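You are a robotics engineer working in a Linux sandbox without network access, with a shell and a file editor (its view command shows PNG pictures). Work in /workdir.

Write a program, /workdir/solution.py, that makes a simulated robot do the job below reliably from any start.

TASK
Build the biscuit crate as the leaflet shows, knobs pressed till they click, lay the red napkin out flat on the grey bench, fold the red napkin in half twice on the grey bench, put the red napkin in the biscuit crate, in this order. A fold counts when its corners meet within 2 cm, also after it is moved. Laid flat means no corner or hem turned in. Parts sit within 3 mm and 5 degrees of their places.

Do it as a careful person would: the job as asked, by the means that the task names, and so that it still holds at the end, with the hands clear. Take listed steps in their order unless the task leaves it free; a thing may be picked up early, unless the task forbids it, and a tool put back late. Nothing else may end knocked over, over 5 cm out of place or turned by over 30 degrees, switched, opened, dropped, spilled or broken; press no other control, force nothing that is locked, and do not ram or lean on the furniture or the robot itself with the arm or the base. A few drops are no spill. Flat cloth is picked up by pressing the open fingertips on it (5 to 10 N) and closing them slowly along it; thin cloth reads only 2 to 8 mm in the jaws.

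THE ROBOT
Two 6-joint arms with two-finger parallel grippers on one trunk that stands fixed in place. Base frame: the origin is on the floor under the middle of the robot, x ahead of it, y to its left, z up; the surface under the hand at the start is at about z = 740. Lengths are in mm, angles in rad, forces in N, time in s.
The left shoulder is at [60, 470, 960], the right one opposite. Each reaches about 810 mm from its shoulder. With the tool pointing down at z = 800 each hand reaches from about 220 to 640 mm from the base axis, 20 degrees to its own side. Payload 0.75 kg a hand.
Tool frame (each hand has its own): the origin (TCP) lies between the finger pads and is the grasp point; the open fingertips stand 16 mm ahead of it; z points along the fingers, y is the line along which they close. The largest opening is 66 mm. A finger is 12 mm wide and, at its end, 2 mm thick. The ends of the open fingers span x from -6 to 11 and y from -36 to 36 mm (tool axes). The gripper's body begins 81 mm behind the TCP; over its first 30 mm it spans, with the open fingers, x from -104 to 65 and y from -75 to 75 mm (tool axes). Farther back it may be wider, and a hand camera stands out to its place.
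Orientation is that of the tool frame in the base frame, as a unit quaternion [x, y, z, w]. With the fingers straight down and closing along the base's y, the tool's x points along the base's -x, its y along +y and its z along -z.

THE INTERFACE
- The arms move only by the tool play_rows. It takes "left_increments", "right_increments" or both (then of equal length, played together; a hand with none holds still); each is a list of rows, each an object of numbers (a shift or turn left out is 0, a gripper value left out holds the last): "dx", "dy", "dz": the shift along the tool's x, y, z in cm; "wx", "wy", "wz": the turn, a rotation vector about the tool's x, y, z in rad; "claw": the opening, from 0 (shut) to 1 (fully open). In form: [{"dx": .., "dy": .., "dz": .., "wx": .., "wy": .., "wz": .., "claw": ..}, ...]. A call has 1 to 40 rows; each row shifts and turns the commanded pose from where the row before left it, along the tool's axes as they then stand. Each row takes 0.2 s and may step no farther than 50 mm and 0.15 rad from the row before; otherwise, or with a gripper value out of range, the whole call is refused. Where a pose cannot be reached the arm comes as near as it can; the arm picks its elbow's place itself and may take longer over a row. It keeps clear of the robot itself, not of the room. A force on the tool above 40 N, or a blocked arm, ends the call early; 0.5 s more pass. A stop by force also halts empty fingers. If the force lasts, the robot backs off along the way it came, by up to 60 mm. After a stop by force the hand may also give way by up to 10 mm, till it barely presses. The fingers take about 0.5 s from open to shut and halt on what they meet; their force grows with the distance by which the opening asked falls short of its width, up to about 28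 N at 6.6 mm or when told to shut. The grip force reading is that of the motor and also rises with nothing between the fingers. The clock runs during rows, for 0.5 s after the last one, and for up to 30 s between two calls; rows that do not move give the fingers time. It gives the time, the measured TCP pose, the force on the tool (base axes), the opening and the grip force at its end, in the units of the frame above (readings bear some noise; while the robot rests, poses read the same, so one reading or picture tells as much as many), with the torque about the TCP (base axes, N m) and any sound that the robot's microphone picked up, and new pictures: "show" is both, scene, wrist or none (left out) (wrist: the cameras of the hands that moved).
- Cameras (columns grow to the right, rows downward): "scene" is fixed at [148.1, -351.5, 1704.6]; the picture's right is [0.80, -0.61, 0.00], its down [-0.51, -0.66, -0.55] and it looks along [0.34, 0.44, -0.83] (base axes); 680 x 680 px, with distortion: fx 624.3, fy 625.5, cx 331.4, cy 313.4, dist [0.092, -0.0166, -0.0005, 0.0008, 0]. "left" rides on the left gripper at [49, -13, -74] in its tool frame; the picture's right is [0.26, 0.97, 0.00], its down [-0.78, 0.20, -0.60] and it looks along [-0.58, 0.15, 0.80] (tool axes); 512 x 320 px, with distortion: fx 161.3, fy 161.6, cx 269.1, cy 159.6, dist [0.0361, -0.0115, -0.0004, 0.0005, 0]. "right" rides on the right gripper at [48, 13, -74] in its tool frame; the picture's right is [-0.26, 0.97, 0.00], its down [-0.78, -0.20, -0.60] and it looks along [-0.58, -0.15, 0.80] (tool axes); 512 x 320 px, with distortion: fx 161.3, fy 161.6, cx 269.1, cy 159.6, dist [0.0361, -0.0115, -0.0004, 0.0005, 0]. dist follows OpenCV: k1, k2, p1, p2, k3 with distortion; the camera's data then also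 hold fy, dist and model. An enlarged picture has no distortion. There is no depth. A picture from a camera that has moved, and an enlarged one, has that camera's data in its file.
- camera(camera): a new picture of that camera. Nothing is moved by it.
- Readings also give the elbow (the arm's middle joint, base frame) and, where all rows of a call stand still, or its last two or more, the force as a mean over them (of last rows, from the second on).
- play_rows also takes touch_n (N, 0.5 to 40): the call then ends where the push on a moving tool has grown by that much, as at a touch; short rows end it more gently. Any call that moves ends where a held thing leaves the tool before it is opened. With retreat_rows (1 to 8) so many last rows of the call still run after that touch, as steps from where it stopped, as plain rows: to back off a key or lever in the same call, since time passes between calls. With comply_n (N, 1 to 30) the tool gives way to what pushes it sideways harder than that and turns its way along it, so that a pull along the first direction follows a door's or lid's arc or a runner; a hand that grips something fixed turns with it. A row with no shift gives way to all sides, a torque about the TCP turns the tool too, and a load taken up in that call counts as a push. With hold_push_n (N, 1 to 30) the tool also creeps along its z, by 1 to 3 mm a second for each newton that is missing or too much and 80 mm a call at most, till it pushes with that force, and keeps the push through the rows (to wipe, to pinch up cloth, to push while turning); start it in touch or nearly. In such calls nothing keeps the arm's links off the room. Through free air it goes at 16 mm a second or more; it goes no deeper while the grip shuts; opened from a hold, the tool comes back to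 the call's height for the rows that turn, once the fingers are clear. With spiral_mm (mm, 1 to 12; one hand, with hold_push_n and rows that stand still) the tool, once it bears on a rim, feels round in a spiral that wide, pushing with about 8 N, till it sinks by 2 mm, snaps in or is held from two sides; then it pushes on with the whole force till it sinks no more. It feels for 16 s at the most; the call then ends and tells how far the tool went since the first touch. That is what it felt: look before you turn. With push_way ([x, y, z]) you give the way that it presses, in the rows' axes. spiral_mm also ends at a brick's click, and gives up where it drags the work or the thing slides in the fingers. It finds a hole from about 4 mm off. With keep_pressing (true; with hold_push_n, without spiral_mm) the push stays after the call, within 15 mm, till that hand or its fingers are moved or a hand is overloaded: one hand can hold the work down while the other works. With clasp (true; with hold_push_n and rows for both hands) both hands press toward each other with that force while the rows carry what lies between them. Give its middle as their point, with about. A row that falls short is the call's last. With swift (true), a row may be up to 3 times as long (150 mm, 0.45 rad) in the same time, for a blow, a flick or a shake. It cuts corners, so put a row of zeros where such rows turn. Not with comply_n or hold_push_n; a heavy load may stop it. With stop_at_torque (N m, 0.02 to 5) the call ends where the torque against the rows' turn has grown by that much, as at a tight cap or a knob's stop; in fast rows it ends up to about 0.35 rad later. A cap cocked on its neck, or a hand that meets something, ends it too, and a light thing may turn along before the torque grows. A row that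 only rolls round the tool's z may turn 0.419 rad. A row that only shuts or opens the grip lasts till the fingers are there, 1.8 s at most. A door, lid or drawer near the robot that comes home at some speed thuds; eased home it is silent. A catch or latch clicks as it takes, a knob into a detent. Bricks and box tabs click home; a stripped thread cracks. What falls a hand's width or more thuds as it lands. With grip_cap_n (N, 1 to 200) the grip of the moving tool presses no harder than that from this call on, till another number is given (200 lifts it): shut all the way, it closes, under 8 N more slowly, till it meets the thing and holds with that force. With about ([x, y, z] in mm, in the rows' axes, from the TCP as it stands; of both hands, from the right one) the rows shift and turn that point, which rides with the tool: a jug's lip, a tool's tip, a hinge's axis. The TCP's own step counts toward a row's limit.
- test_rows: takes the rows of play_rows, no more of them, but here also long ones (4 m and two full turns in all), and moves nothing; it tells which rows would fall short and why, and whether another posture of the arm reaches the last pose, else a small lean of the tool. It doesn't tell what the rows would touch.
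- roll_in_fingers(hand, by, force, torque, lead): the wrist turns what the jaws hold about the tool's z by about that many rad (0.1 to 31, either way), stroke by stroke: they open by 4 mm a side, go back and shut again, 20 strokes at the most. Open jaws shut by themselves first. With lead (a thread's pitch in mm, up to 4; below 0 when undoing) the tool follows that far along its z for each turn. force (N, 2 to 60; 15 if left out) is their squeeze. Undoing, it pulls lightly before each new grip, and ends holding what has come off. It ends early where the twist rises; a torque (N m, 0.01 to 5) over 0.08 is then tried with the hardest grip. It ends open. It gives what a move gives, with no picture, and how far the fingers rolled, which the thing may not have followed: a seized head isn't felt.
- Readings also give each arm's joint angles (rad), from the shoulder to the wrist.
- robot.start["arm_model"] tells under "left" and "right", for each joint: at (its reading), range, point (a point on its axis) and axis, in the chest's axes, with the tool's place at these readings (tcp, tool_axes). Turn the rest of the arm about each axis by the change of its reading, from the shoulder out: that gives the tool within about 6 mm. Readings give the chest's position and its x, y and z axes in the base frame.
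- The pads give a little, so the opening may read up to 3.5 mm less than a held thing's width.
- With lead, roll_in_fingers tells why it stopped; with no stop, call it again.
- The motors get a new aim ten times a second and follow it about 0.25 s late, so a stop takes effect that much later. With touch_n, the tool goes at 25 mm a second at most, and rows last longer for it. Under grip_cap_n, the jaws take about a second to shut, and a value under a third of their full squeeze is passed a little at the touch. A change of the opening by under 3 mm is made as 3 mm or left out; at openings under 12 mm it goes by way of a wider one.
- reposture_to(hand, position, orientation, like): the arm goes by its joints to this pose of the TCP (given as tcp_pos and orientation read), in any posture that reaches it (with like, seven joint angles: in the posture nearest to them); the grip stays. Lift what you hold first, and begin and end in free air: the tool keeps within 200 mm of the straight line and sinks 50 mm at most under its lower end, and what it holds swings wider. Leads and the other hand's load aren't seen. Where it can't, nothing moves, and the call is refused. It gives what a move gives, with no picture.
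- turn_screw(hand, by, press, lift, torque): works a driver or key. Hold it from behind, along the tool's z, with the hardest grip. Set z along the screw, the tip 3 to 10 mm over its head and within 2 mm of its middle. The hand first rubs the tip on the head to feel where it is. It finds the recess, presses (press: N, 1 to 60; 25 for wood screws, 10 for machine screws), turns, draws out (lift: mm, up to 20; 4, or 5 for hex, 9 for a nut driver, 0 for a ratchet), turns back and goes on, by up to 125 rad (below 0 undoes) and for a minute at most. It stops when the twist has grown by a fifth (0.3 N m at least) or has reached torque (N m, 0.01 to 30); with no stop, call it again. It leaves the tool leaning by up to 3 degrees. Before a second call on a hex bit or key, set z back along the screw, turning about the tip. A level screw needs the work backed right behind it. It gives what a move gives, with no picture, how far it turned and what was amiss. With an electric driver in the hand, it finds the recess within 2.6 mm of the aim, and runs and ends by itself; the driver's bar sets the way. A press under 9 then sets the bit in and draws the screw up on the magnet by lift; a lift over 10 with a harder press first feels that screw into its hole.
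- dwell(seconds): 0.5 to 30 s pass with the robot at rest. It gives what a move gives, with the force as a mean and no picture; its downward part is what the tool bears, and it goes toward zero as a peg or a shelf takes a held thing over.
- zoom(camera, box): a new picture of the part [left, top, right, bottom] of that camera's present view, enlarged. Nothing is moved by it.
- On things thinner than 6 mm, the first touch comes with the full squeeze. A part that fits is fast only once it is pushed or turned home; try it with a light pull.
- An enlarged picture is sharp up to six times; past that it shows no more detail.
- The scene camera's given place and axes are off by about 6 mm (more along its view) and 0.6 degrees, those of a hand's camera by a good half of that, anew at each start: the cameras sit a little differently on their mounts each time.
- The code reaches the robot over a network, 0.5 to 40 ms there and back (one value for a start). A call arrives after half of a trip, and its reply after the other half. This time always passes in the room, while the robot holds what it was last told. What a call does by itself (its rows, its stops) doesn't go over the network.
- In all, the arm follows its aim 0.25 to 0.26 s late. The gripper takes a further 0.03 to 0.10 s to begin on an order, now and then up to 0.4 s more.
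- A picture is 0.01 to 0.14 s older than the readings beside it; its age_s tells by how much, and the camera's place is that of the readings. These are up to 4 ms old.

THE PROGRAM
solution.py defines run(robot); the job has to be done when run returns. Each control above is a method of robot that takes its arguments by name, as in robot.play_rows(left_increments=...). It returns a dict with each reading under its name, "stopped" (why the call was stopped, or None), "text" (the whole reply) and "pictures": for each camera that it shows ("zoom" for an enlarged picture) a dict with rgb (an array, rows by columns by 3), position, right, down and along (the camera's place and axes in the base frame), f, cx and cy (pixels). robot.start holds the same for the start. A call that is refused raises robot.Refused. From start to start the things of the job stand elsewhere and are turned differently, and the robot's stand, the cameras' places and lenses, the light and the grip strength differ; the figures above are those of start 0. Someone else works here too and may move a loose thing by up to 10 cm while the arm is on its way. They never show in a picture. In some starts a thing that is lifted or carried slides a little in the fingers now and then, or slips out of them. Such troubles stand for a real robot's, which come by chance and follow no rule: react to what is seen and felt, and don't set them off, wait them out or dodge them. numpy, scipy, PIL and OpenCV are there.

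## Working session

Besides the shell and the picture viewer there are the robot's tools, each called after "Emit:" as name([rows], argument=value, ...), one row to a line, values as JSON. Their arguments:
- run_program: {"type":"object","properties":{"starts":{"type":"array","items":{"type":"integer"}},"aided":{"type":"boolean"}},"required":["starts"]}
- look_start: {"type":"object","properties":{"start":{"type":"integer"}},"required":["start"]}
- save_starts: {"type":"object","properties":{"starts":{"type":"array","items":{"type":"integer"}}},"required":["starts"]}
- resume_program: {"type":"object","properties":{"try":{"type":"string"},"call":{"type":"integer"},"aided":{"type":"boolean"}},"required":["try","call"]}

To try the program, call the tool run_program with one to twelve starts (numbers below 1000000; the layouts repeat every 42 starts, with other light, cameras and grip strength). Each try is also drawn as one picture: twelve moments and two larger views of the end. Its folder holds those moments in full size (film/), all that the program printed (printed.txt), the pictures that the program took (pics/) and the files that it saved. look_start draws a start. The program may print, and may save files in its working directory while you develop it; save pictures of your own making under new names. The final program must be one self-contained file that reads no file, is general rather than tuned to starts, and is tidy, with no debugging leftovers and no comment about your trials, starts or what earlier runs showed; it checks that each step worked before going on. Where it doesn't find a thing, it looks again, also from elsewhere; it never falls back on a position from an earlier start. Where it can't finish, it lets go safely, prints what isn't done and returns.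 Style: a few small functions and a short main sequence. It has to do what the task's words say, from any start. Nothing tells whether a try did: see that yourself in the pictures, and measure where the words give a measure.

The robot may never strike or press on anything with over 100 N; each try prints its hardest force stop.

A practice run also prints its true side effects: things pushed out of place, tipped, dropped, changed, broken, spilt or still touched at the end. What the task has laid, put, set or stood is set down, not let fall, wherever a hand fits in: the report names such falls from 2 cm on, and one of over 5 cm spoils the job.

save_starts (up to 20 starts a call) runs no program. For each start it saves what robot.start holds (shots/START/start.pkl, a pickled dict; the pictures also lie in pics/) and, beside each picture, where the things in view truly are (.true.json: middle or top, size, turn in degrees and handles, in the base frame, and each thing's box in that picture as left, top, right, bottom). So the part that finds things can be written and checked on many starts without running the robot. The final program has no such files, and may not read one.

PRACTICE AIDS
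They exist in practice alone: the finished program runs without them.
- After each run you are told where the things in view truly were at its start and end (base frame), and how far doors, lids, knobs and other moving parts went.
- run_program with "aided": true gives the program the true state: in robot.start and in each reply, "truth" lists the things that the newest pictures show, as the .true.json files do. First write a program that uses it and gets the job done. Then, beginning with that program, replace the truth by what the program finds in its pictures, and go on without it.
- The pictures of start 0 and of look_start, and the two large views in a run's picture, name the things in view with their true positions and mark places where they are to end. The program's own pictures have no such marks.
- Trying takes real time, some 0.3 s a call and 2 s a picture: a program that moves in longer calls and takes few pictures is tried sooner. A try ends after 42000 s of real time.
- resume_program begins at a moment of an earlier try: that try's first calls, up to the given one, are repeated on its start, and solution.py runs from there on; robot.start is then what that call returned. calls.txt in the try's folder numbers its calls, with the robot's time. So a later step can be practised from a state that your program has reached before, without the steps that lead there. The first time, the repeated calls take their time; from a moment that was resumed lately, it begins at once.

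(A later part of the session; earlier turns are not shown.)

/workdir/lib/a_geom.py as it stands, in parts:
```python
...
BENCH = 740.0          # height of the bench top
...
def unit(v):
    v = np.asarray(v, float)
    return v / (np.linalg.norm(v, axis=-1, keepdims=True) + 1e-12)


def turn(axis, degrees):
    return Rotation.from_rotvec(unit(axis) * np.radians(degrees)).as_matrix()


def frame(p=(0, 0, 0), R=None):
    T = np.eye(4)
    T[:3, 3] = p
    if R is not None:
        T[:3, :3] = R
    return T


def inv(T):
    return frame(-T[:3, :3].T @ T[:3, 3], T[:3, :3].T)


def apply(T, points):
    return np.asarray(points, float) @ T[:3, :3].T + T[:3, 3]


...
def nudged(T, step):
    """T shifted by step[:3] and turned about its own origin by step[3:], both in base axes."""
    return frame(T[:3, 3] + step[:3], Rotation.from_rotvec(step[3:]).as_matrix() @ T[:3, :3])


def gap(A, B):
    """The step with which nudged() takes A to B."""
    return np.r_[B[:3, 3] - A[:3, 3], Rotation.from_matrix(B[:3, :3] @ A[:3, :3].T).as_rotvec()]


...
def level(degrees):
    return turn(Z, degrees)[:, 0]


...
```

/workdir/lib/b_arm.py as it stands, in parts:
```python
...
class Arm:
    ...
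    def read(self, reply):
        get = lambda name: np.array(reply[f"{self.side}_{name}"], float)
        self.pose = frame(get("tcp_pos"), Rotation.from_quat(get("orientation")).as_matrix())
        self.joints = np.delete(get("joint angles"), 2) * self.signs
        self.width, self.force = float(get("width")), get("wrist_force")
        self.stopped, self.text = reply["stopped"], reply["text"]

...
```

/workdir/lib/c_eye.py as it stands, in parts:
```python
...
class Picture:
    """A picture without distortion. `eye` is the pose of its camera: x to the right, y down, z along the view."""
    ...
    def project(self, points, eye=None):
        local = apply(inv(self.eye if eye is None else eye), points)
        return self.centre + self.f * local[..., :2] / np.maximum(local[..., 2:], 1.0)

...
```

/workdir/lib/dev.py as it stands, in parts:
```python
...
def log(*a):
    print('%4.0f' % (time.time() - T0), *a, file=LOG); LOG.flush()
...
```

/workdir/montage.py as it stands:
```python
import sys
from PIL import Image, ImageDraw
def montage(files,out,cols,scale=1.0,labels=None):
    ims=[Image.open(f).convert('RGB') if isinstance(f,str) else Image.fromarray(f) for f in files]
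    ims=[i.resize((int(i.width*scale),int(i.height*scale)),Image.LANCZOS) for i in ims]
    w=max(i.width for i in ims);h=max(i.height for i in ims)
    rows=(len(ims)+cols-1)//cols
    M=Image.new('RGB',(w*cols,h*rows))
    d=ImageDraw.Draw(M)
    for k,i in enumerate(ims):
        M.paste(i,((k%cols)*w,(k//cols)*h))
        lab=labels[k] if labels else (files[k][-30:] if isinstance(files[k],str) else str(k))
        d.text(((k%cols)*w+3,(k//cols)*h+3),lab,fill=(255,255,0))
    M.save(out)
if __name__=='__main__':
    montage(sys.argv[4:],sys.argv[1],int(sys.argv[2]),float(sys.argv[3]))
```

View /workdir/tmp/m1.png

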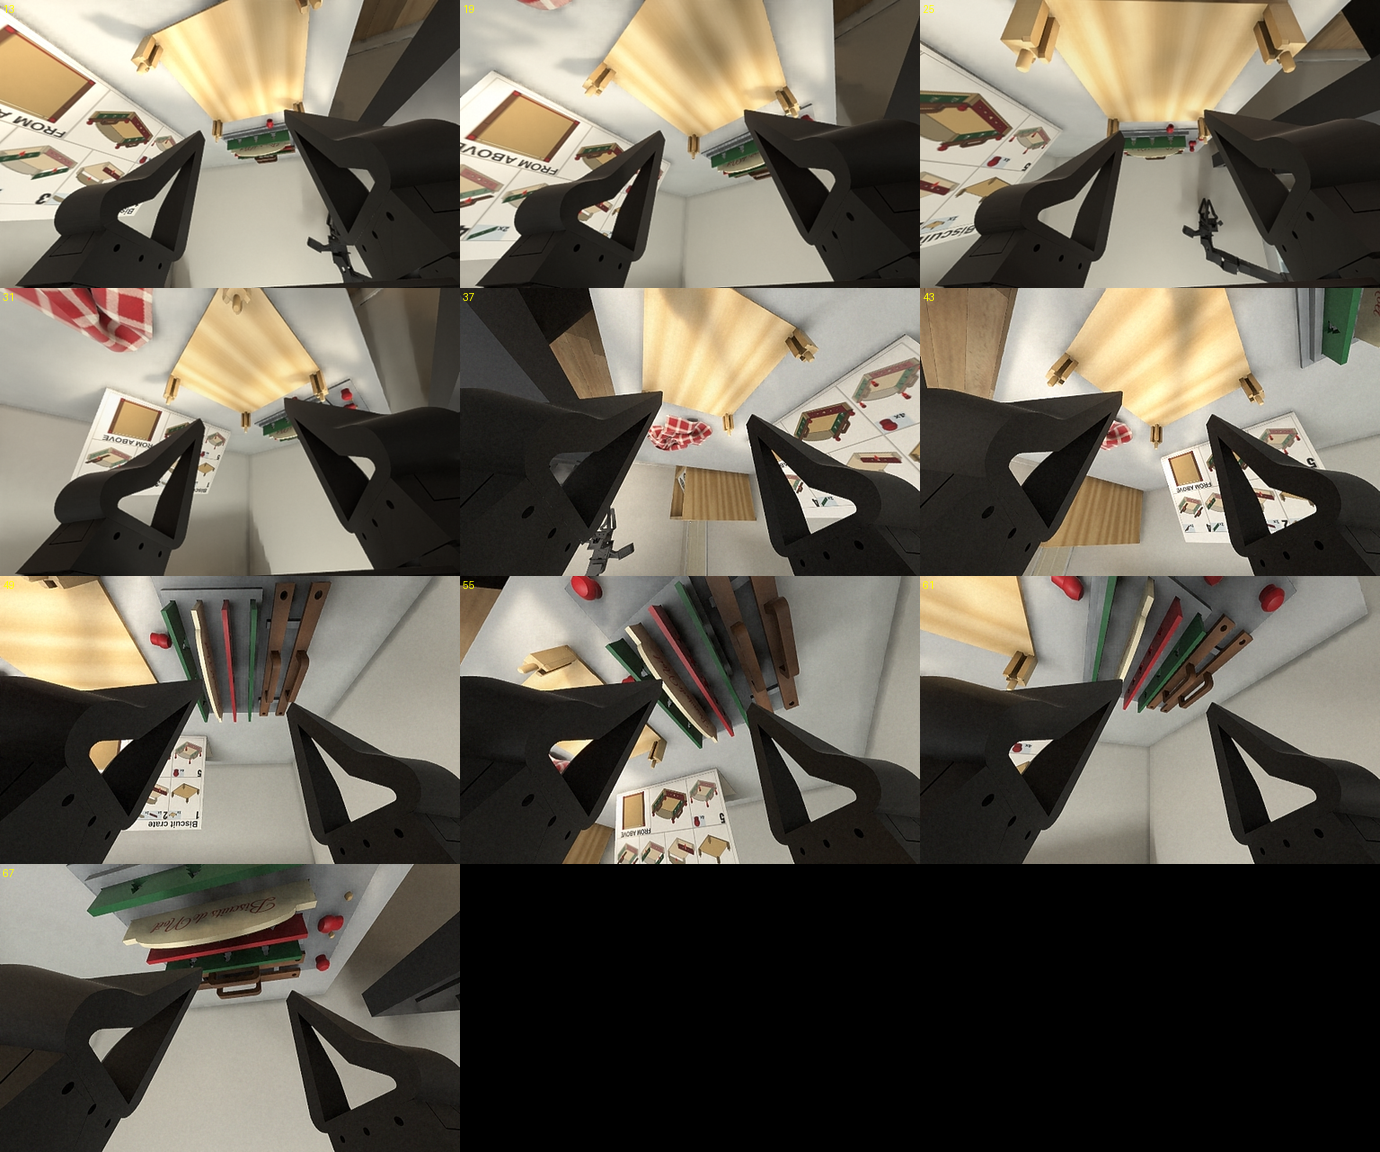

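```bash
cd /workdir; cat > lib/d_shape.py <<'E'


# ---------------------------------------------------------------- shapes

def block(xs, ys, zs):
    return np.array([[x, y, z] for x in xs for y in ys for z in zs], float)


def lathe(profile, at=(0, 0), sides=32):
    a = np.arange(sides) * 2 * np.pi / sides
    return np.array([[at[0] + r * np.cos(t), at[1] + r * np.sin(t), z] for r, z in profile for t in a])


def slab(outline, ys):
    return np.array([[x, y, z] for x, z in outline for y in ys], float)


class Shape:
    """A rigid thing of one colour, made of convex solids, with sample points on its edges."""

    def __init__(self, colour, solids, holes=(), spacing=1.5):
        self.colour, self.corners = colour, np.vstack(solids)
        hulls = [ConvexHull(s) for s in solids]
        self.solids = [h.equations[np.unique(h.equations.round(4), axis=0, return_index=True)[1]] for h in hulls]
        self.balls = [(s.mean(0), np.linalg.norm(s - s.mean(0), axis=1).max()) for s in solids]
        samples = np.vstack([self.edge_samples(h, spacing) for h in hulls])
        points, faces = samples[:, :3], samples[:, 6:].reshape(-1, 2, 3)
        bare = ~self.contains(points + 0.2 * faces[:, 0]) & ~self.contains(points + 0.2 * faces[:, 1])
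        samples = np.vstack([samples[bare]] + [self.rim_samples(*hole) for hole in holes])
        self.points, self.along, self.faces = samples[:, :3], samples[:, 3:6], samples[:, 6:].reshape(-1, 2, 3)
        self.rim = np.arange(len(samples)) >= bare.sum()
        self.sharp = (self.faces[:, 0] * self.faces[:, 1]).sum(1) < 0.75

    @staticmethod
    def edge_samples(hull, spacing):
        rows = []
        for i, (corners, neighbours) in enumerate(zip(hull.simplices, hull.neighbors)):
            for k, j in enumerate(neighbours):
                n, m = hull.equations[i, :3], hull.equations[j, :3]
                if j > i and n @ m < 0.9999:
                    a, b = hull.points[np.delete(corners, k)]
                    count = max(1, int(np.linalg.norm(b - a) / spacing))
                    rows += [np.r_[a + (b - a) * (s + 0.5) / count, unit(b - a), n, m] for s in range(count)]
        return np.array(rows)

    @staticmethod
    def rim_samples(centre, radius):
        return np.array([np.r_[centre + radius * level(a), level(a + 90), Z, Z] for a in range(0, 360, 15)])

    def contains(self, points):
        return np.any([(points @ p[:, :3].T + p[:, 3]).max(1) < 0.02 for p in self.solids], axis=0)

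    def crossed(self, starts, ways, shrink=0.12):
        """Which of the segments from starts to starts + ways pass through the shape."""
        hit = np.zeros(len(starts), bool)
        lengths = (ways ** 2).sum(1)
        for planes, (centre, radius) in zip(self.solids, self.balls):
            nearest = np.clip(((centre - starts) * ways).sum(1) / lengths, 0, 1)
            i = np.flatnonzero(~hit & (((starts + nearest[:, None] * ways - centre) ** 2).sum(1) < radius ** 2))
            rate = ways[i] @ planes[:, :3].T + 1e-9
            t = -(starts[i] @ planes[:, :3].T + planes[:, 3] + shrink) / rate
            hit[i] = np.where(rate < 0, t, 0).max(1, initial=0) < np.where(rate > 0, t, 1).min(1, initial=1)
        return hit
E
cat > lib/e_fit.py <<'E'


# ---------------------------------------------------------------- fitting shapes to pictures

class Guess:
    """The pose of a thing or a camera, and how unsure it is (mm along, degrees about the base's axes)."""

    def __init__(self, T, shift=0.0, tilt=0.0, shape=None, yaw=None, height=None):
        self.T, self.prior, self.shape = T, T, shape
        spread = np.r_[shift, shift, shift if height is None else height,
                       np.radians([tilt, tilt, tilt if yaw is None else yaw])]
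        self.stiffness = 1 / (spread + [1e-3, 1e-3, 1e-3, 1e-6, 1e-6, 1e-6]) ** 2
        self.seen = self.matched = 0
        self.doubt = np.diag(1 / self.stiffness)


def blocked(things, starts, ways, shrink=0.12):
    hit = np.zeros(len(starts), bool)
    for thing in things:
        hit |= thing.shape.crossed(apply(inv(thing.T), starts), ways @ thing.T[:3, :3], shrink)
    return hit


def visible_edges(thing, things, picture, eye, outline_only):
    """Edge points of the thing that the camera should see, their normals in the picture, and which are outline."""
    shape, T = thing.shape, thing.T
    sight = apply(inv(T), eye[:3, 3]) - shape.points
    front = np.einsum("nkj,nj->nk", shape.faces, unit(sight))
    outline = front[:, 0] * front[:, 1] < 0
    crease = (front.min(1) > 0.12) & (shape.sharp | shape.rim)
    points = apply(T, shape.points)
    pixels = picture.project(points, eye)
    inside = np.all((pixels > 4) & (pixels < picture.size - 5), axis=1) & (apply(inv(eye), points)[:, 2] > 20)
    i = np.flatnonzero(inside & (outline if outline_only else outline | crease))
    i = i[~blocked(things, points[i], eye[:3, 3] - points[i])]
    along = picture.project(apply(T, shape.points[i] + 0.1 * shape.along[i]), eye) - pixels[i]
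    outward = unit(shape.faces[i].sum(1)) @ T[:3, :3].T
    normals = unit(along[:, ::-1] * [1, -1])
    normals *= np.sign(((picture.project(points[i] + 0.1 * outward, eye) - pixels[i]) * normals).sum(1) + 1e-9)[:, None]
    cells = np.column_stack([pixels[i] // 5, np.round(normals * 1.5)]).astype(int)
    keep = np.unique(cells, axis=0, return_index=True)[1]
    i, normals, outward = i[keep], normals[keep], outward[keep]
    beside = points[i] + 0.6 * outward
    alike = [t for t in things if t.shape.colour == shape.colour]
    free = outline[i] & ~blocked(alike, beside, 400 * unit(beside - eye[:3, 3]), 0)
    keep = free if outline_only else np.ones(len(i), bool)
    return shape.points[i][keep], pixels[i][keep], normals[keep], free[keep]


def profiles(image, pixels, normals, reach):
    """The image along each normal, from -reach to reach pixels."""
    at = (pixels[:, None] + normals[:, None] * np.arange(-reach, reach + 1)[:, None] - 0.5).astype(np.float32)
    across = (normals[:, None, ::-1] * [1.2, -1.2]).astype(np.float32)
    return np.mean([cv2.remap(image, at + k * across, None, cv2.INTER_LINEAR, borderMode=cv2.BORDER_REPLICATE)
                    for k in (-1, 0, 1)], axis=0)


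def find_edges(picture, colour, pixels, normals, free, reach, coarse):
    """How far along each normal the edge lies in the picture, and how clear it is (0 to 1)."""
    pad = 6
    own = ndimage.uniform_filter1d(profiles(picture.likeness(colour), pixels, normals, reach + pad), 4, axis=1, origin=-1)
    dark = profiles(picture.likeness("robot"), pixels, normals, reach + pad)
    span = np.arange(pad, pad + 2 * reach + 1)
    before, after = own[:, span - 3], own[:, span + 2]
    clear = 1 - dark[:, span + 3]
    if coarse:
        score = np.maximum(before - after, 0) * clear
    else:
        line = profiles(picture.smooth, pixels, normals, reach + pad)
        slope = np.linalg.norm(line[:, span + 1] - line[:, span - 1], axis=2)
        broad = np.linalg.norm(line[:, span + 4] - line[:, span - 4], axis=2)
        slope *= (slope > 0.3 * broad)
        strength = slope / (slope + 6 + 0.04 * line[:, span].mean(2))
        peak = slope >= ndimage.maximum_filter1d(slope, 3, axis=1)
        score = strength * peak * clear * np.maximum(before, 0.05) * np.where(free[:, None], 1 - 0.7 * after, 0.8)
    offsets = span - pad - reach
    best = np.argmax(score * np.exp(-0.6 * (offsets / reach) ** 2), axis=1)
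    rows, found = np.arange(len(best)), offsets[best].astype(float)
    if not coarse:
        a, b, c = (np.linalg.norm(line[rows, span[best] + k + 1] - line[rows, span[best] + k - 1], axis=1) for k in (-1, 0, 1))
        found += np.clip(0.5 * (a - c) / np.minimum(a - 2 * b + c, -1e-6), -1, 1)
    return found, np.clip(score[rows, best] * 2 - 0.3, 0, 1)


def fit(views, things, others=(), reaches=(8, 5, 3, 1.5, 0.8, 0.6)):
    """Moves the things and the cameras until the things' edges lie on those in the pictures.

    views: (picture, Guess of its camera); others: things that only hide; reaches: how far (mm) each round looks."""
    unknowns = list(things) + list({id(eye): eye for _, eye in views}.values())
    slot = {id(g): slice(6 * k, 6 * k + 6) for k, g in enumerate(unknowns)}
    for reach in reaches:
        coarse, matches = reach > 2.0, []
        for thing in things:
            thing.seen = thing.matched = 0
            for picture, eye in views:
                points, pixels, normals, free = visible_edges(thing, list(things) + list(others), picture, eye.T, coarse)
                if len(points) < 4:
                    continue
                scale = picture.f / np.median(apply(inv(eye.T) @ thing.T, points)[:, 2])
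                span = int(np.clip(reach * scale, 5 if coarse else 2, 70))
                found, clear = find_edges(picture, thing.shape.colour, pixels, normals, free, span, coarse)
                matches.append((thing, picture, eye, points, normals, (pixels * normals).sum(1) + found, clear, span, scale))
        for shrink in (1.0, 0.6, 0.4, 0.3):
            H = np.diag(np.concatenate([g.stiffness for g in unknowns]))
            pull = np.concatenate([g.stiffness * gap(g.T, g.prior) for g in unknowns])
            for thing, picture, eye, points, normals, target, clear, span, scale in matches:
                world = apply(thing.T, points)
                local = apply(inv(eye.T), world)
                miss = target - (picture.project(world, eye.T) * normals).sum(1)
                slope = np.column_stack([normals, -(normals * local[:, :2]).sum(1) / local[:, 2]])
                slope = (slope * picture.f / local[:, 2:]) @ eye.T[:3, :3].T
                J = np.zeros((len(world), len(H)))
                J[:, slot[id(thing)]] = np.hstack([slope, np.cross(world - thing.T[:3, 3], slope)])
                J[:, slot[id(eye)]] = -np.hstack([slope, np.cross(world - eye.T[:3, 3], slope)])
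                width = max(span * shrink, 0.8)
                noise = (0.5 * width + 2 if coarse else 0.6) + 0.15 * scale
                weight = clear / (1 + (miss / width) ** 2) ** 2 / noise ** 2 / 8
                H += J.T @ (J * weight[:, None])
                pull += J.T @ (weight * miss)
                if shrink == 0.3:
                    thing.seen += len(miss)
                    thing.matched += int(((np.abs(miss) < max(1.0, 0.4 * scale)) & (clear > 0.2)).sum())
            step = np.linalg.solve(H, pull)
            for g in unknowns:
                g.T = nudged(g.T, step[slot[id(g)]])
    doubt = np.linalg.inv(H)
    for g in unknowns:
        g.doubt = doubt[slot[id(g)], slot[id(g)]]
    return matches
E
cat > load.py <<'E'
import glob
for _f in sorted(glob.glob('/workdir/lib/[a-z]_*.py')):
    exec(compile(open(_f).read(), _f, 'exec'))
import pickle, json, time
from PIL import Image
from montage import montage
np.set_printoptions(precision=2, suppress=True, linewidth=200)
def pic_of(d):
    E=d['eye']
    return Picture(d['cam'],dict(rgb=d['rgb'],f=d['f'],cx=d['centre'][0],cy=d['centre'][1],right=E[:3,0],down=E[:3,1],along=E[:3,2],position=E[:3,3]))
def overlay(pic,eye,things,up=1,others=()):
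    im=cv2.resize(pic.rgb,None,fx=up,fy=up,interpolation=cv2.INTER_CUBIC).copy()
    for t in things:
        pts,px,n,free=visible_edges(t,list(things)+list(others),pic,eye,False)
        for p,f in zip(px,free):
            x,y=(p*up).astype(int); im[y:y+1+(up>1),x:x+1+(up>1)]=(0,255,255) if f else (0,0,255)
    return im
E
python3 - <<'E'
exec(open('/workdir/load.py').read())
# colour statistics of large faces over the saved starts
import colorsys
rows={}
for s in range(0,45):
    d=pickle.load(open(f'shots/{s}/start.pkl','rb'))['pictures']['scene']; p=Picture('scene',d)
    T=json.load(open(f'shots/{s}/pics/000_scene.true.json'))['things']
    def samp(P):
        l=apply(inv(p.eye),P); fl=l[:,:2]/l[:,2:]; r2=(fl**2).sum(1,keepdims=True); u=p.centre+p.f*fl*(1+d['dist'][0]*r2+d['dist'][1]*r2**2)
        u=np.clip(u,0,679).astype(int); c=p.rgb[u[:,1],u[:,0]].astype(float); return c
    g=lambda n:[x for x in T if x['name']==n][0]
    b=g('crate base'); c=samp(np.array([[b['centre'][0]+x,b['centre'][1]+y,748] for x in range(-80,81,20) for y in range(-80,81,20)])); c=c[c[:,0]>c[:,2]*1.2]
    w=samp(np.array([[x,y,740] for x in range(600,700,20) for y in range(-400,-200,20)]+[[x,y,740] for x in range(650,900,20) for y in range(400,600,20)]))
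    cr=g('cream arched side'); k=samp(np.array([[cr['centre'][0]+x,cr['centre'][1],805] for x in range(-50,51,5)])); k=k[k.sum(1)>250]
    print(s,'bench',np.median(w,0),'wood',np.median(c,0) if len(c) else None,'cream',np.median(k,0) if len(k) else None) if s%2==0 else 0
E
```

```text
0 bench [166. 162. 164.] wood [198. 169. 131.] cream [234.5 220.  198.5]
2 bench [146. 137. 123.] wood [204. 160. 107.] cream [160. 135. 109.]
4 bench [140. 141. 135.] wood [193. 167. 124.] cream [112.  107.5  87.5]
6 bench [135. 140. 137.] wood [221. 194. 139.] cream [137. 132. 102.]
8 bench [157.  160.  148.5] wood [244. 203. 139.] cream [160. 143. 104.]
10 bench [157. 158. 151.] wood [203.5 175.  127. ] cream [134. 129. 104.]
12 bench [221. 200. 177.] wood [254. 213. 149.] cream [115.  95.  74.]
14 bench [206. 208. 208.] wood [250. 226. 176.] cream [103. 103. 105.]
16 bench [152. 147. 143.] wood [220. 182. 133.] cream [228. 212. 183.]
18 bench [188.5 180.  179. ] wood [244.  202.  154.5] cream [223. 204. 176.]
20 bench [175. 163. 144.] wood [220. 177. 115.] cream [125.5 107.   80.5]
22 bench [156. 153. 144.] wood [222. 184. 134.] cream [156. 143. 110.]
24 bench [188.5 183.5 172. ] wood [241. 195. 137.] cream [167. 147. 108.]
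26 bench [213.  209.  197.5] wood [249.5 223.5 165.5] cream None
28 bench [165. 165. 152.] wood [228. 191. 131.] cream [95. 95. 92.]
30 bench [206. 196. 176.] wood [253. 209. 140.] cream [168. 150. 111.]
32 bench [198. 192. 170.] wood [197.5 166.  114. ] cream [177. 163. 119.]
34 bench [179.  173.5 165. ] wood [254. 221. 162.] cream None
36 bench [ 97.  97. 100.] wood [236.  201.5 153.5] cream [104.5  95.5  79. ]
38 bench [203.5 186.  172. ] wood [154. 121. 111.] cream [211.5 183.5 142. ]
40 bench [196. 195. 188.] wood [227.5 200.5 149. ] cream [140. 131. 109.]
42 bench [182.  174.5 164. ] wood [226. 187. 132.] cream [242. 223. 184.]
44 bench [164. 163. 156.] wood [214. 182. 129.] cream [147.  60.  60.]
```

```bash
cd /workdir; cat > lib/c_eye.py <<'E'


# ---------------------------------------------------------------- cameras

def ramp(values, low, high):
    return np.clip((values - low) / (high - low), 0, 1)


class Picture:
    """A picture and the pose of its camera (eye: x to the right, y down, z along the view)."""

    def __init__(self, data, white=(1.0, 1.0, 1.0)):
        self.rgb = np.asarray(data["rgb"])
        self.f, self.centre = float(data["f"]), np.array([data["cx"], data["cy"]], float)
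        axes = np.column_stack([data["right"], data["down"], data["along"]])
        self.eye = frame(data["position"], Rotation.from_matrix(axes).as_matrix())
        self.size = np.array(self.rgb.shape[1::-1])
        self.smooth = cv2.GaussianBlur(self.rgb.astype(np.float32), (0, 0), 0.8)
        logs = np.log(self.smooth / np.float32(white) + 4)
        self.redness, self.warmth = logs[..., 0] - logs[..., 1], logs[..., 0] - logs[..., 2]
        self.known = {}

    def likeness(self, colour):
        """For each pixel, from 0 to 1, how much it looks like a part of this colour."""
        if colour not in self.known:
            red, warm, light = self.redness, self.warmth, self.smooth.max(2)
            self.known[colour] = {
                "red": lambda: ramp(red, 0.35, 0.6) * ramp(warm - red, 0.35, 0.2),
                "green": lambda: ramp(-red, 0.12, 0.3),
                "wood": lambda: ramp(warm, 0.12, 0.28) * ramp(red, 0.45, 0.33) * ramp(red, -0.05, 0.0),
                "cream": lambda: ramp(warm, 0.04, 0.12) * ramp(warm, 0.5, 0.32) * ramp(red, 0.17, 0.09) * ramp(red, -0.1, -0.04),
                "brown": lambda: ramp(red, 0.17, 0.28) * ramp(red, 0.75, 0.6) * ramp(warm - red, 0.03, 0.1),
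                "robot": lambda: ramp(light, 70, 45) * ramp(np.abs(warm) + np.abs(red), 0.3, 0.15),
            }[colour]().astype(np.float32)
        return self.known[colour]

    def project(self, points, eye):
        local = apply(inv(eye), points)
        return self.centre + self.f * local[..., :2] / np.maximum(local[..., 2:], 1.0)

    def rays(self, pixels, eye):
        flat = (np.asarray(pixels, float) - self.centre) / self.f
        return unit(np.concatenate([flat, np.ones_like(flat[..., :1])], -1)) @ eye[:3, :3].T

    def on_level(self, pixels, eye, height):
        """Where the rays through the pixels meet a level plane."""
        rays = self.rays(pixels, eye)
        return eye[:3, 3] + rays * ((height - eye[2, 3]) / np.minimum(rays[..., 2:], -1e-3))

    def bench_colour(self):
        """The colour cast, taken from the grey bench."""
        grid = np.mgrid[:self.size[0]:4, :self.size[1]:4].reshape(2, -1).T
        spots, at = self.on_level(grid, self.eye, BENCH), (grid[:, 1], grid[:, 0])
        grey = (np.abs(self.redness[at]) < 0.15) & (np.abs(self.warmth[at] - 0.05) < 0.25) & (self.smooth[at].min(1) > 75)
        on_bench = grey & np.all(np.abs(spots[:, :2] - [620, 50]) < [330, 520], axis=1)
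        colours = self.smooth[at][on_bench if on_bench.sum() > 100 else grey]
        return np.median(colours / colours[:, 1:2], axis=0)


class Camera:
    """One of the three cameras; it takes enlarged pictures, which have no distortion."""

    def __init__(self, robot, name):
        data = robot.start["pictures"][name]
        self.robot, self.name, self.dist = robot, name, data.get("dist", [0, 0])
        self.first = Picture(data)
        self.white = self.first.bench_colour()

    def shoot(self, box=None):
        box = (0, 0, *self.first.size) if box is None else box
        return Picture(self.robot.zoom(camera=self.name, box=[int(v) for v in box])["pictures"]["zoom"], self.white)

    def box_round(self, points, eye, margin=0.15):
        """The box in the camera's view, of the view's own shape, that holds the points."""
        local, size = apply(inv(eye), points), self.first.size
        flat = local[:, :2] / np.maximum(local[:, 2:], 1.0)
        r2 = np.minimum((flat ** 2).sum(1, keepdims=True), 4)
        pixels = self.first.centre + self.first.f * flat * (1 + self.dist[0] * r2 + self.dist[1] * r2 ** 2)
        pixels = np.clip(pixels, 0, size)
        half = np.clip((np.ptp(pixels, axis=0) / size).max() * (1 + 2 * margin), 1 / 6.5, 1) * size / 2
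        middle = np.clip((pixels.min(0) + pixels.max(0)) / 2, half, size - half)
        return np.r_[middle - half, middle + half].round()
E
sed -i "s/return Picture(d\['cam'\],dict(\(.*\)))$/return Picture(dict(\1),d.get('white',white))/; s/def pic_of(d):/def pic_of(d,white=(1,1,1)):/" load.py
cat > t1.py <<'E'
exec(open('/workdir/load.py').read())
D=pickle.load(open('runs/010_start29/data.pkl','rb'))
def base(top=58,inner=110,rib=104,g0=111.5,g1=118.5,ro=125,ri=110.5,peg=118,pr=4,pt=2.5,ch=2,chh=3,plate=8):
    S=[block([-126,126],[-126,126],[0,plate])]
    post=[block([inner,126],[inner,126],[plate,top]), lathe([(pr,top),(pr,75),(pt,78)],(peg,peg)),
          block([rib,ri],[rib,ri],[plate,top-chh]),block([rib,inner],[g1,ro],[plate,top-chh]),block([g1,ro],[rib,inner],[plate,top-chh])]
    for k in range(4): S+=[p@turn(Z,90*k).T for p in post]
    return Shape('wood',S)
sh=base()
P=[pic_of(d) for d in D['data'][:13]]; w=P[0].bench_colour(); print(w); P=[pic_of(d,w) for d in D['data'][:13]]
eye=Guess(P[0].eye,6,0.6); crate=Guess(D['B'],0,0,sh)
t=time.time(); fit([(P[1],eye)],[crate],reaches=(25,12,6,3,1.5)); print(time.time()-t,gap(P[0].eye,eye.T),crate.matched,crate.seen)
fit([(p,eye) for p in P[2:6]],[crate],reaches=(3,1.5,1,0.6)); print(time.time()-t,gap(P[0].eye,eye.T),crate.matched,crate.seen)
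montage([overlay(p,eye.T,[crate],2)[300:1060,400:960] for p in P[2:6]],'tmp/m1.png',4,0.9)
E
python3 t1.py
```

```text
[1.   1.   0.95]
0.07533979415893555 [-2.4  -4.18  2.    0.01 -0.02  0.  ] 534 858
0.30282092094421387 [-4.5  -6.1   1.33  0.01 -0.02  0.  ] 1229 1747
```

View /workdir/tmp/m1.png

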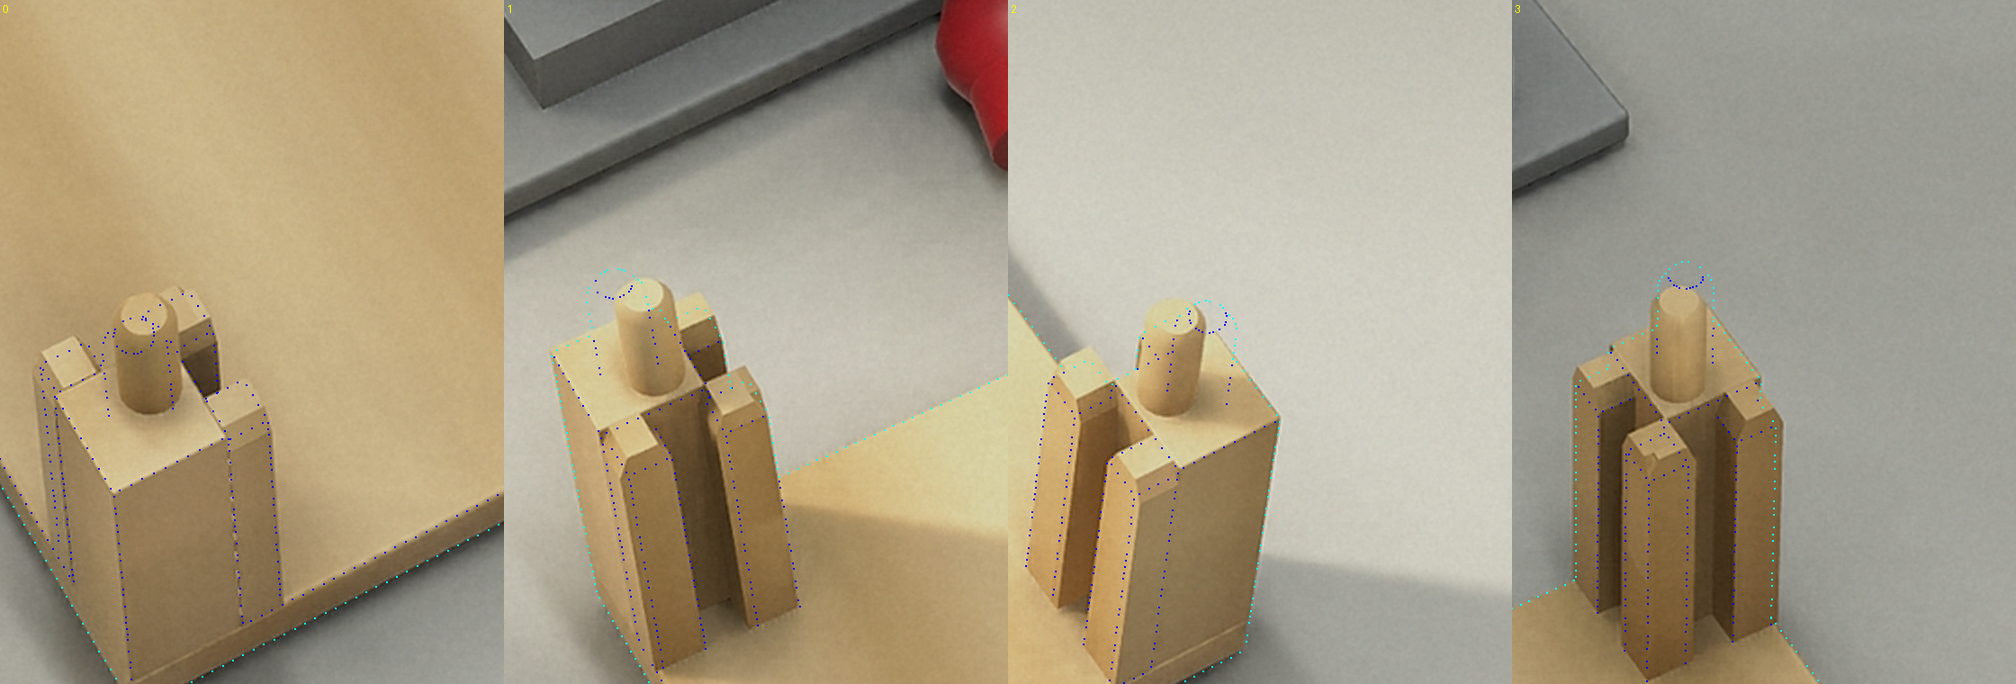

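```bash
cd /workdir; cat >> load.py <<'E'
def rectify(pic,eye,T,origin,u,v,ur,vr,k=12,grid=2):
    us=np.arange(ur[0],ur[1],1/k); vs=np.arange(vr[1],vr[0],-1/k)
    P=np.array(origin,float)+us[None,:,None]*np.array(u)+vs[:,None,None]*np.array(v)
    px=(pic.project(apply(T,P),eye)-0.5).astype(np.float32)
    im=cv2.remap(pic.rgb,px,None,cv2.INTER_CUBIC).copy()
    for a in range(int(np.ceil(ur[0])),int(ur[1])+1):
        if a%grid: continue
        x=int((a-ur[0])*k)
        for b in range(int(np.ceil(vr[0])),int(vr[1])+1):
            if b%grid: continue
            y=int((vr[1]-b)*k); cv2.circle(im,(x,y),1 if (a%10==0 or b%10==0) else 0,(0,0,255),-1)
        if a%(5*grid)==0 or grid<=2 and a%4==0: cv2.putText(im,str(a),(x-8,im.shape[0]-4),0,0.35,(0,0,0),1)
    for b in range(int(np.ceil(vr[0])),int(vr[1])+1):
        if b%(5*grid)==0 or grid<=2 and b%4==0: cv2.putText(im,str(b),(1,int((vr[1]-b)*k)+3),0,0.35,(0,0,0),1)
    return im
E
cat >> t1.py <<'E'
T=crate.T; E=eye.T
ims=[rectify(P[5],E,T,(0,0,58),X,Y,(98,132),(98,132),15),rectify(P[5],E,T,(0,0,78),X,Y,(98,132),(98,132),15),rectify(P[5],E,T,(0,0,8),X,Y,(98,132),(98,132),15),
rectify(P[5],E,T,(0,103.5,0),X,Z,(98,132),(46,80),15),rectify(P[3],E,T,(0,103.5,0),X,Z,(-132,-98),(46,80),15),rectify(P[4],E,T,(0,-126,0),X,Z,(98,132),(-4,30),15)]
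montage(ims,'tmp/m1.png',3,1)
E
python3 t1.py
```

```text
[1.   1.   0.95]
0.07663559913635254 [-2.4  -4.18  2.    0.01 -0.02  0.  ] 534 858
0.29995083808898926 [-4.5  -6.1   1.33  0.01 -0.02  0.  ] 1229 1747
```

View /workdir/tmp/m1.png

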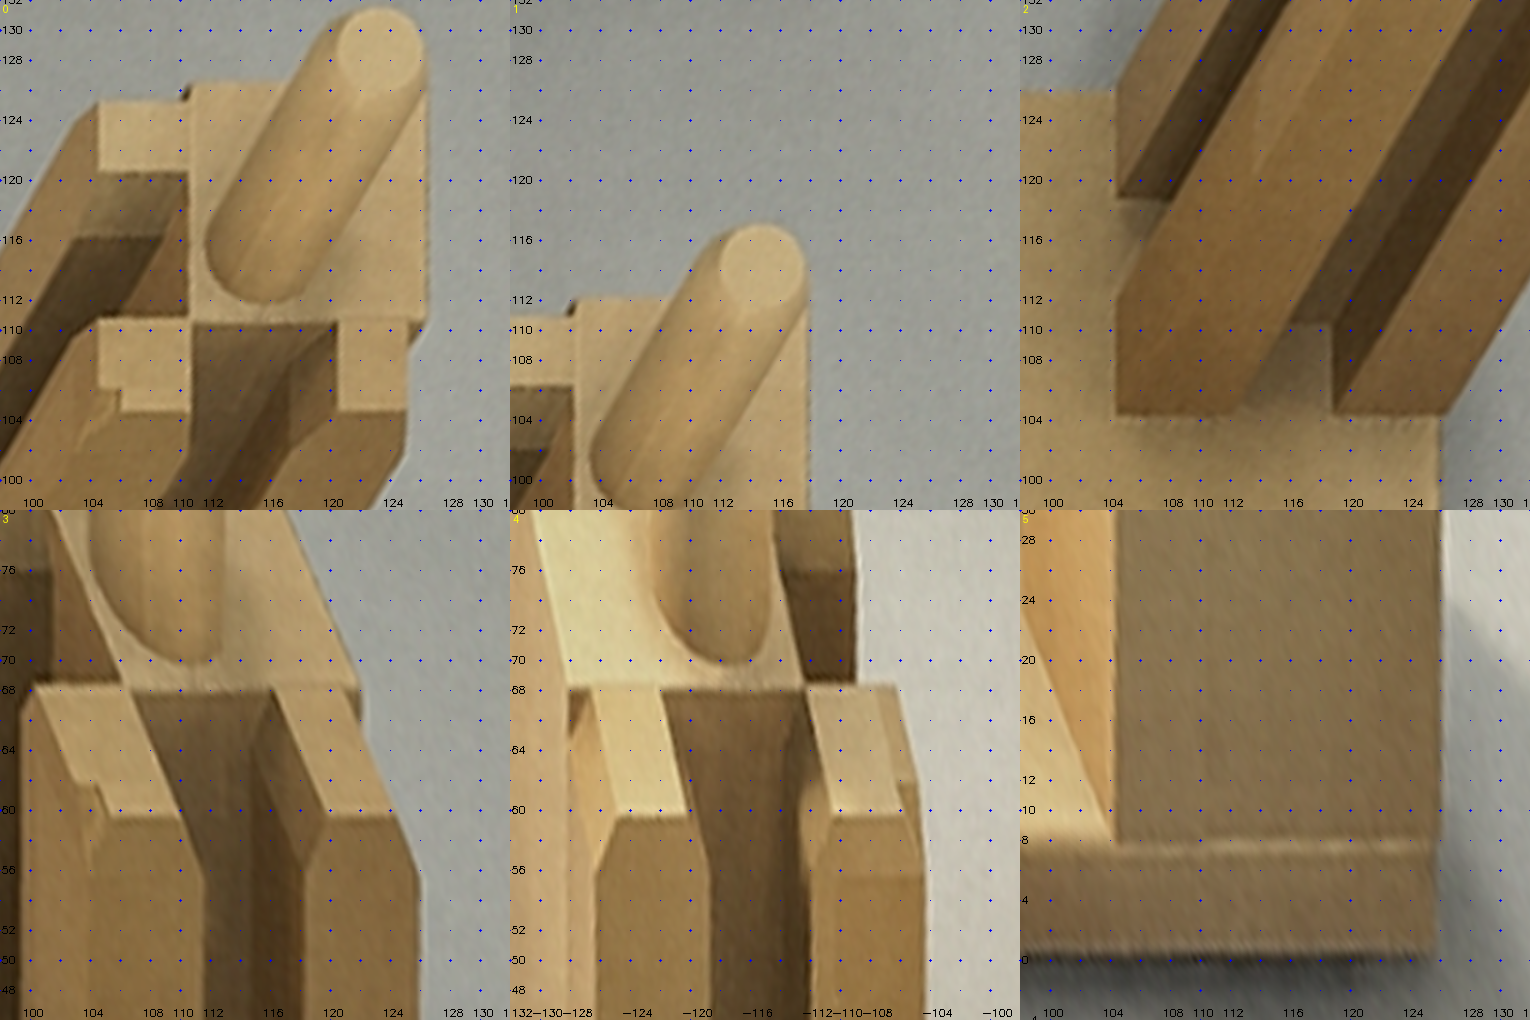

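```bash
cd /workdir; cat > t1.py <<'E'
exec(open('/workdir/load.py').read())
D=pickle.load(open('runs/010_start29/data.pkl','rb'))
def base(top=58.6,inner=110,rib=104,g0=111.6,g1=118.4,peg=115,pr=3.9,pt=2.8,ph=77.6,ch=1.5,chh=4,plate=8,bev=0.5,out=126):
    S=[np.vstack([block([-out+bev,out-bev],[-out+bev,out-bev],[0,plate]),block([-out,out],[-out,out],[bev,plate-bev])])]
    def rib_(a,b): return slab([(a,plate),(b,plate),(a,top-chh),(b,top-chh),(a+ch,top),(b-ch,top)],[rib,inner])
    r=[rib_(rib,g0),rib_(g1,out)]
    post=[block([inner,out],[inner,out],[plate,top]), lathe([(pr,top),(pr,ph-3),(pt,ph)],(peg,peg))]+r+[p[:,[1,0,2]] for p in r]
    for k in range(4): S+=[p@turn(Z,90*k).T for p in post]
    return Shape('wood',S)
sh=base()
P=[pic_of(d) for d in D['data'][:1]]; w=P[0].bench_colour(); P=[pic_of(d,w) for d in D['data'][:13]]
eye=Guess(P[0].eye,6,0.6); crate=Guess(D['B'],0.5,0,sh,yaw=0.5,height=0)
panel=[block([-109,109],[-3,3],[-25,25])]
pan=[Guess(frame([475,y,773]),0.1,0.05,Shape(c,panel)) for c,y in (('green',405),('red',370),('green',300))]
cream=Guess(frame([475,335,773]),0,0,Shape('cream',[block([-109,109],[-3,3],[-25,25]),slab([(-95,25),(95,25),(-50,42),(50,42),(0,47)],[-3,3])]))
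if __name__=='__main__':
  fit([(P[1],eye)],[crate],reaches=(25,12,6,3,1.5))
  fit([(p,eye) for p in P[2:6]+P[7:]],[crate]+pan,[cream],reaches=(3,1.5,1,0.6,0.6)); print(gap(P[0].eye,eye.T),crate.matched,crate.seen,[(p.matched,p.seen) for p in pan],gap(D['B'],crate.T))
  E=eye.T; I=np.eye(4)
  ims=[rectify(P[6],E,frame([475,332,748]),(0,0,0),X,Z,(-115,115),(30,80),7,5),rectify(P[6],E,frame([475,443,760]),(0,-5,0),X,Z,(-115,115),(-5,50),7,5)]
  montage(ims,'tmp/m1.png',1,1)
  montage([overlay(p,E,[crate]+pan,1,[cream]) for p in P[7:13]],'tmp/m2.png',3,0.8)
E
python3 t1.py
```

```text
[-3.44 -3.26  1.58  0.01 -0.02  0.  ] 1711 2047 [(1076, 1213), (1092, 1166), (821, 1195)] [ 0.12  0.89  0.    0.   -0.   -0.  ]
```

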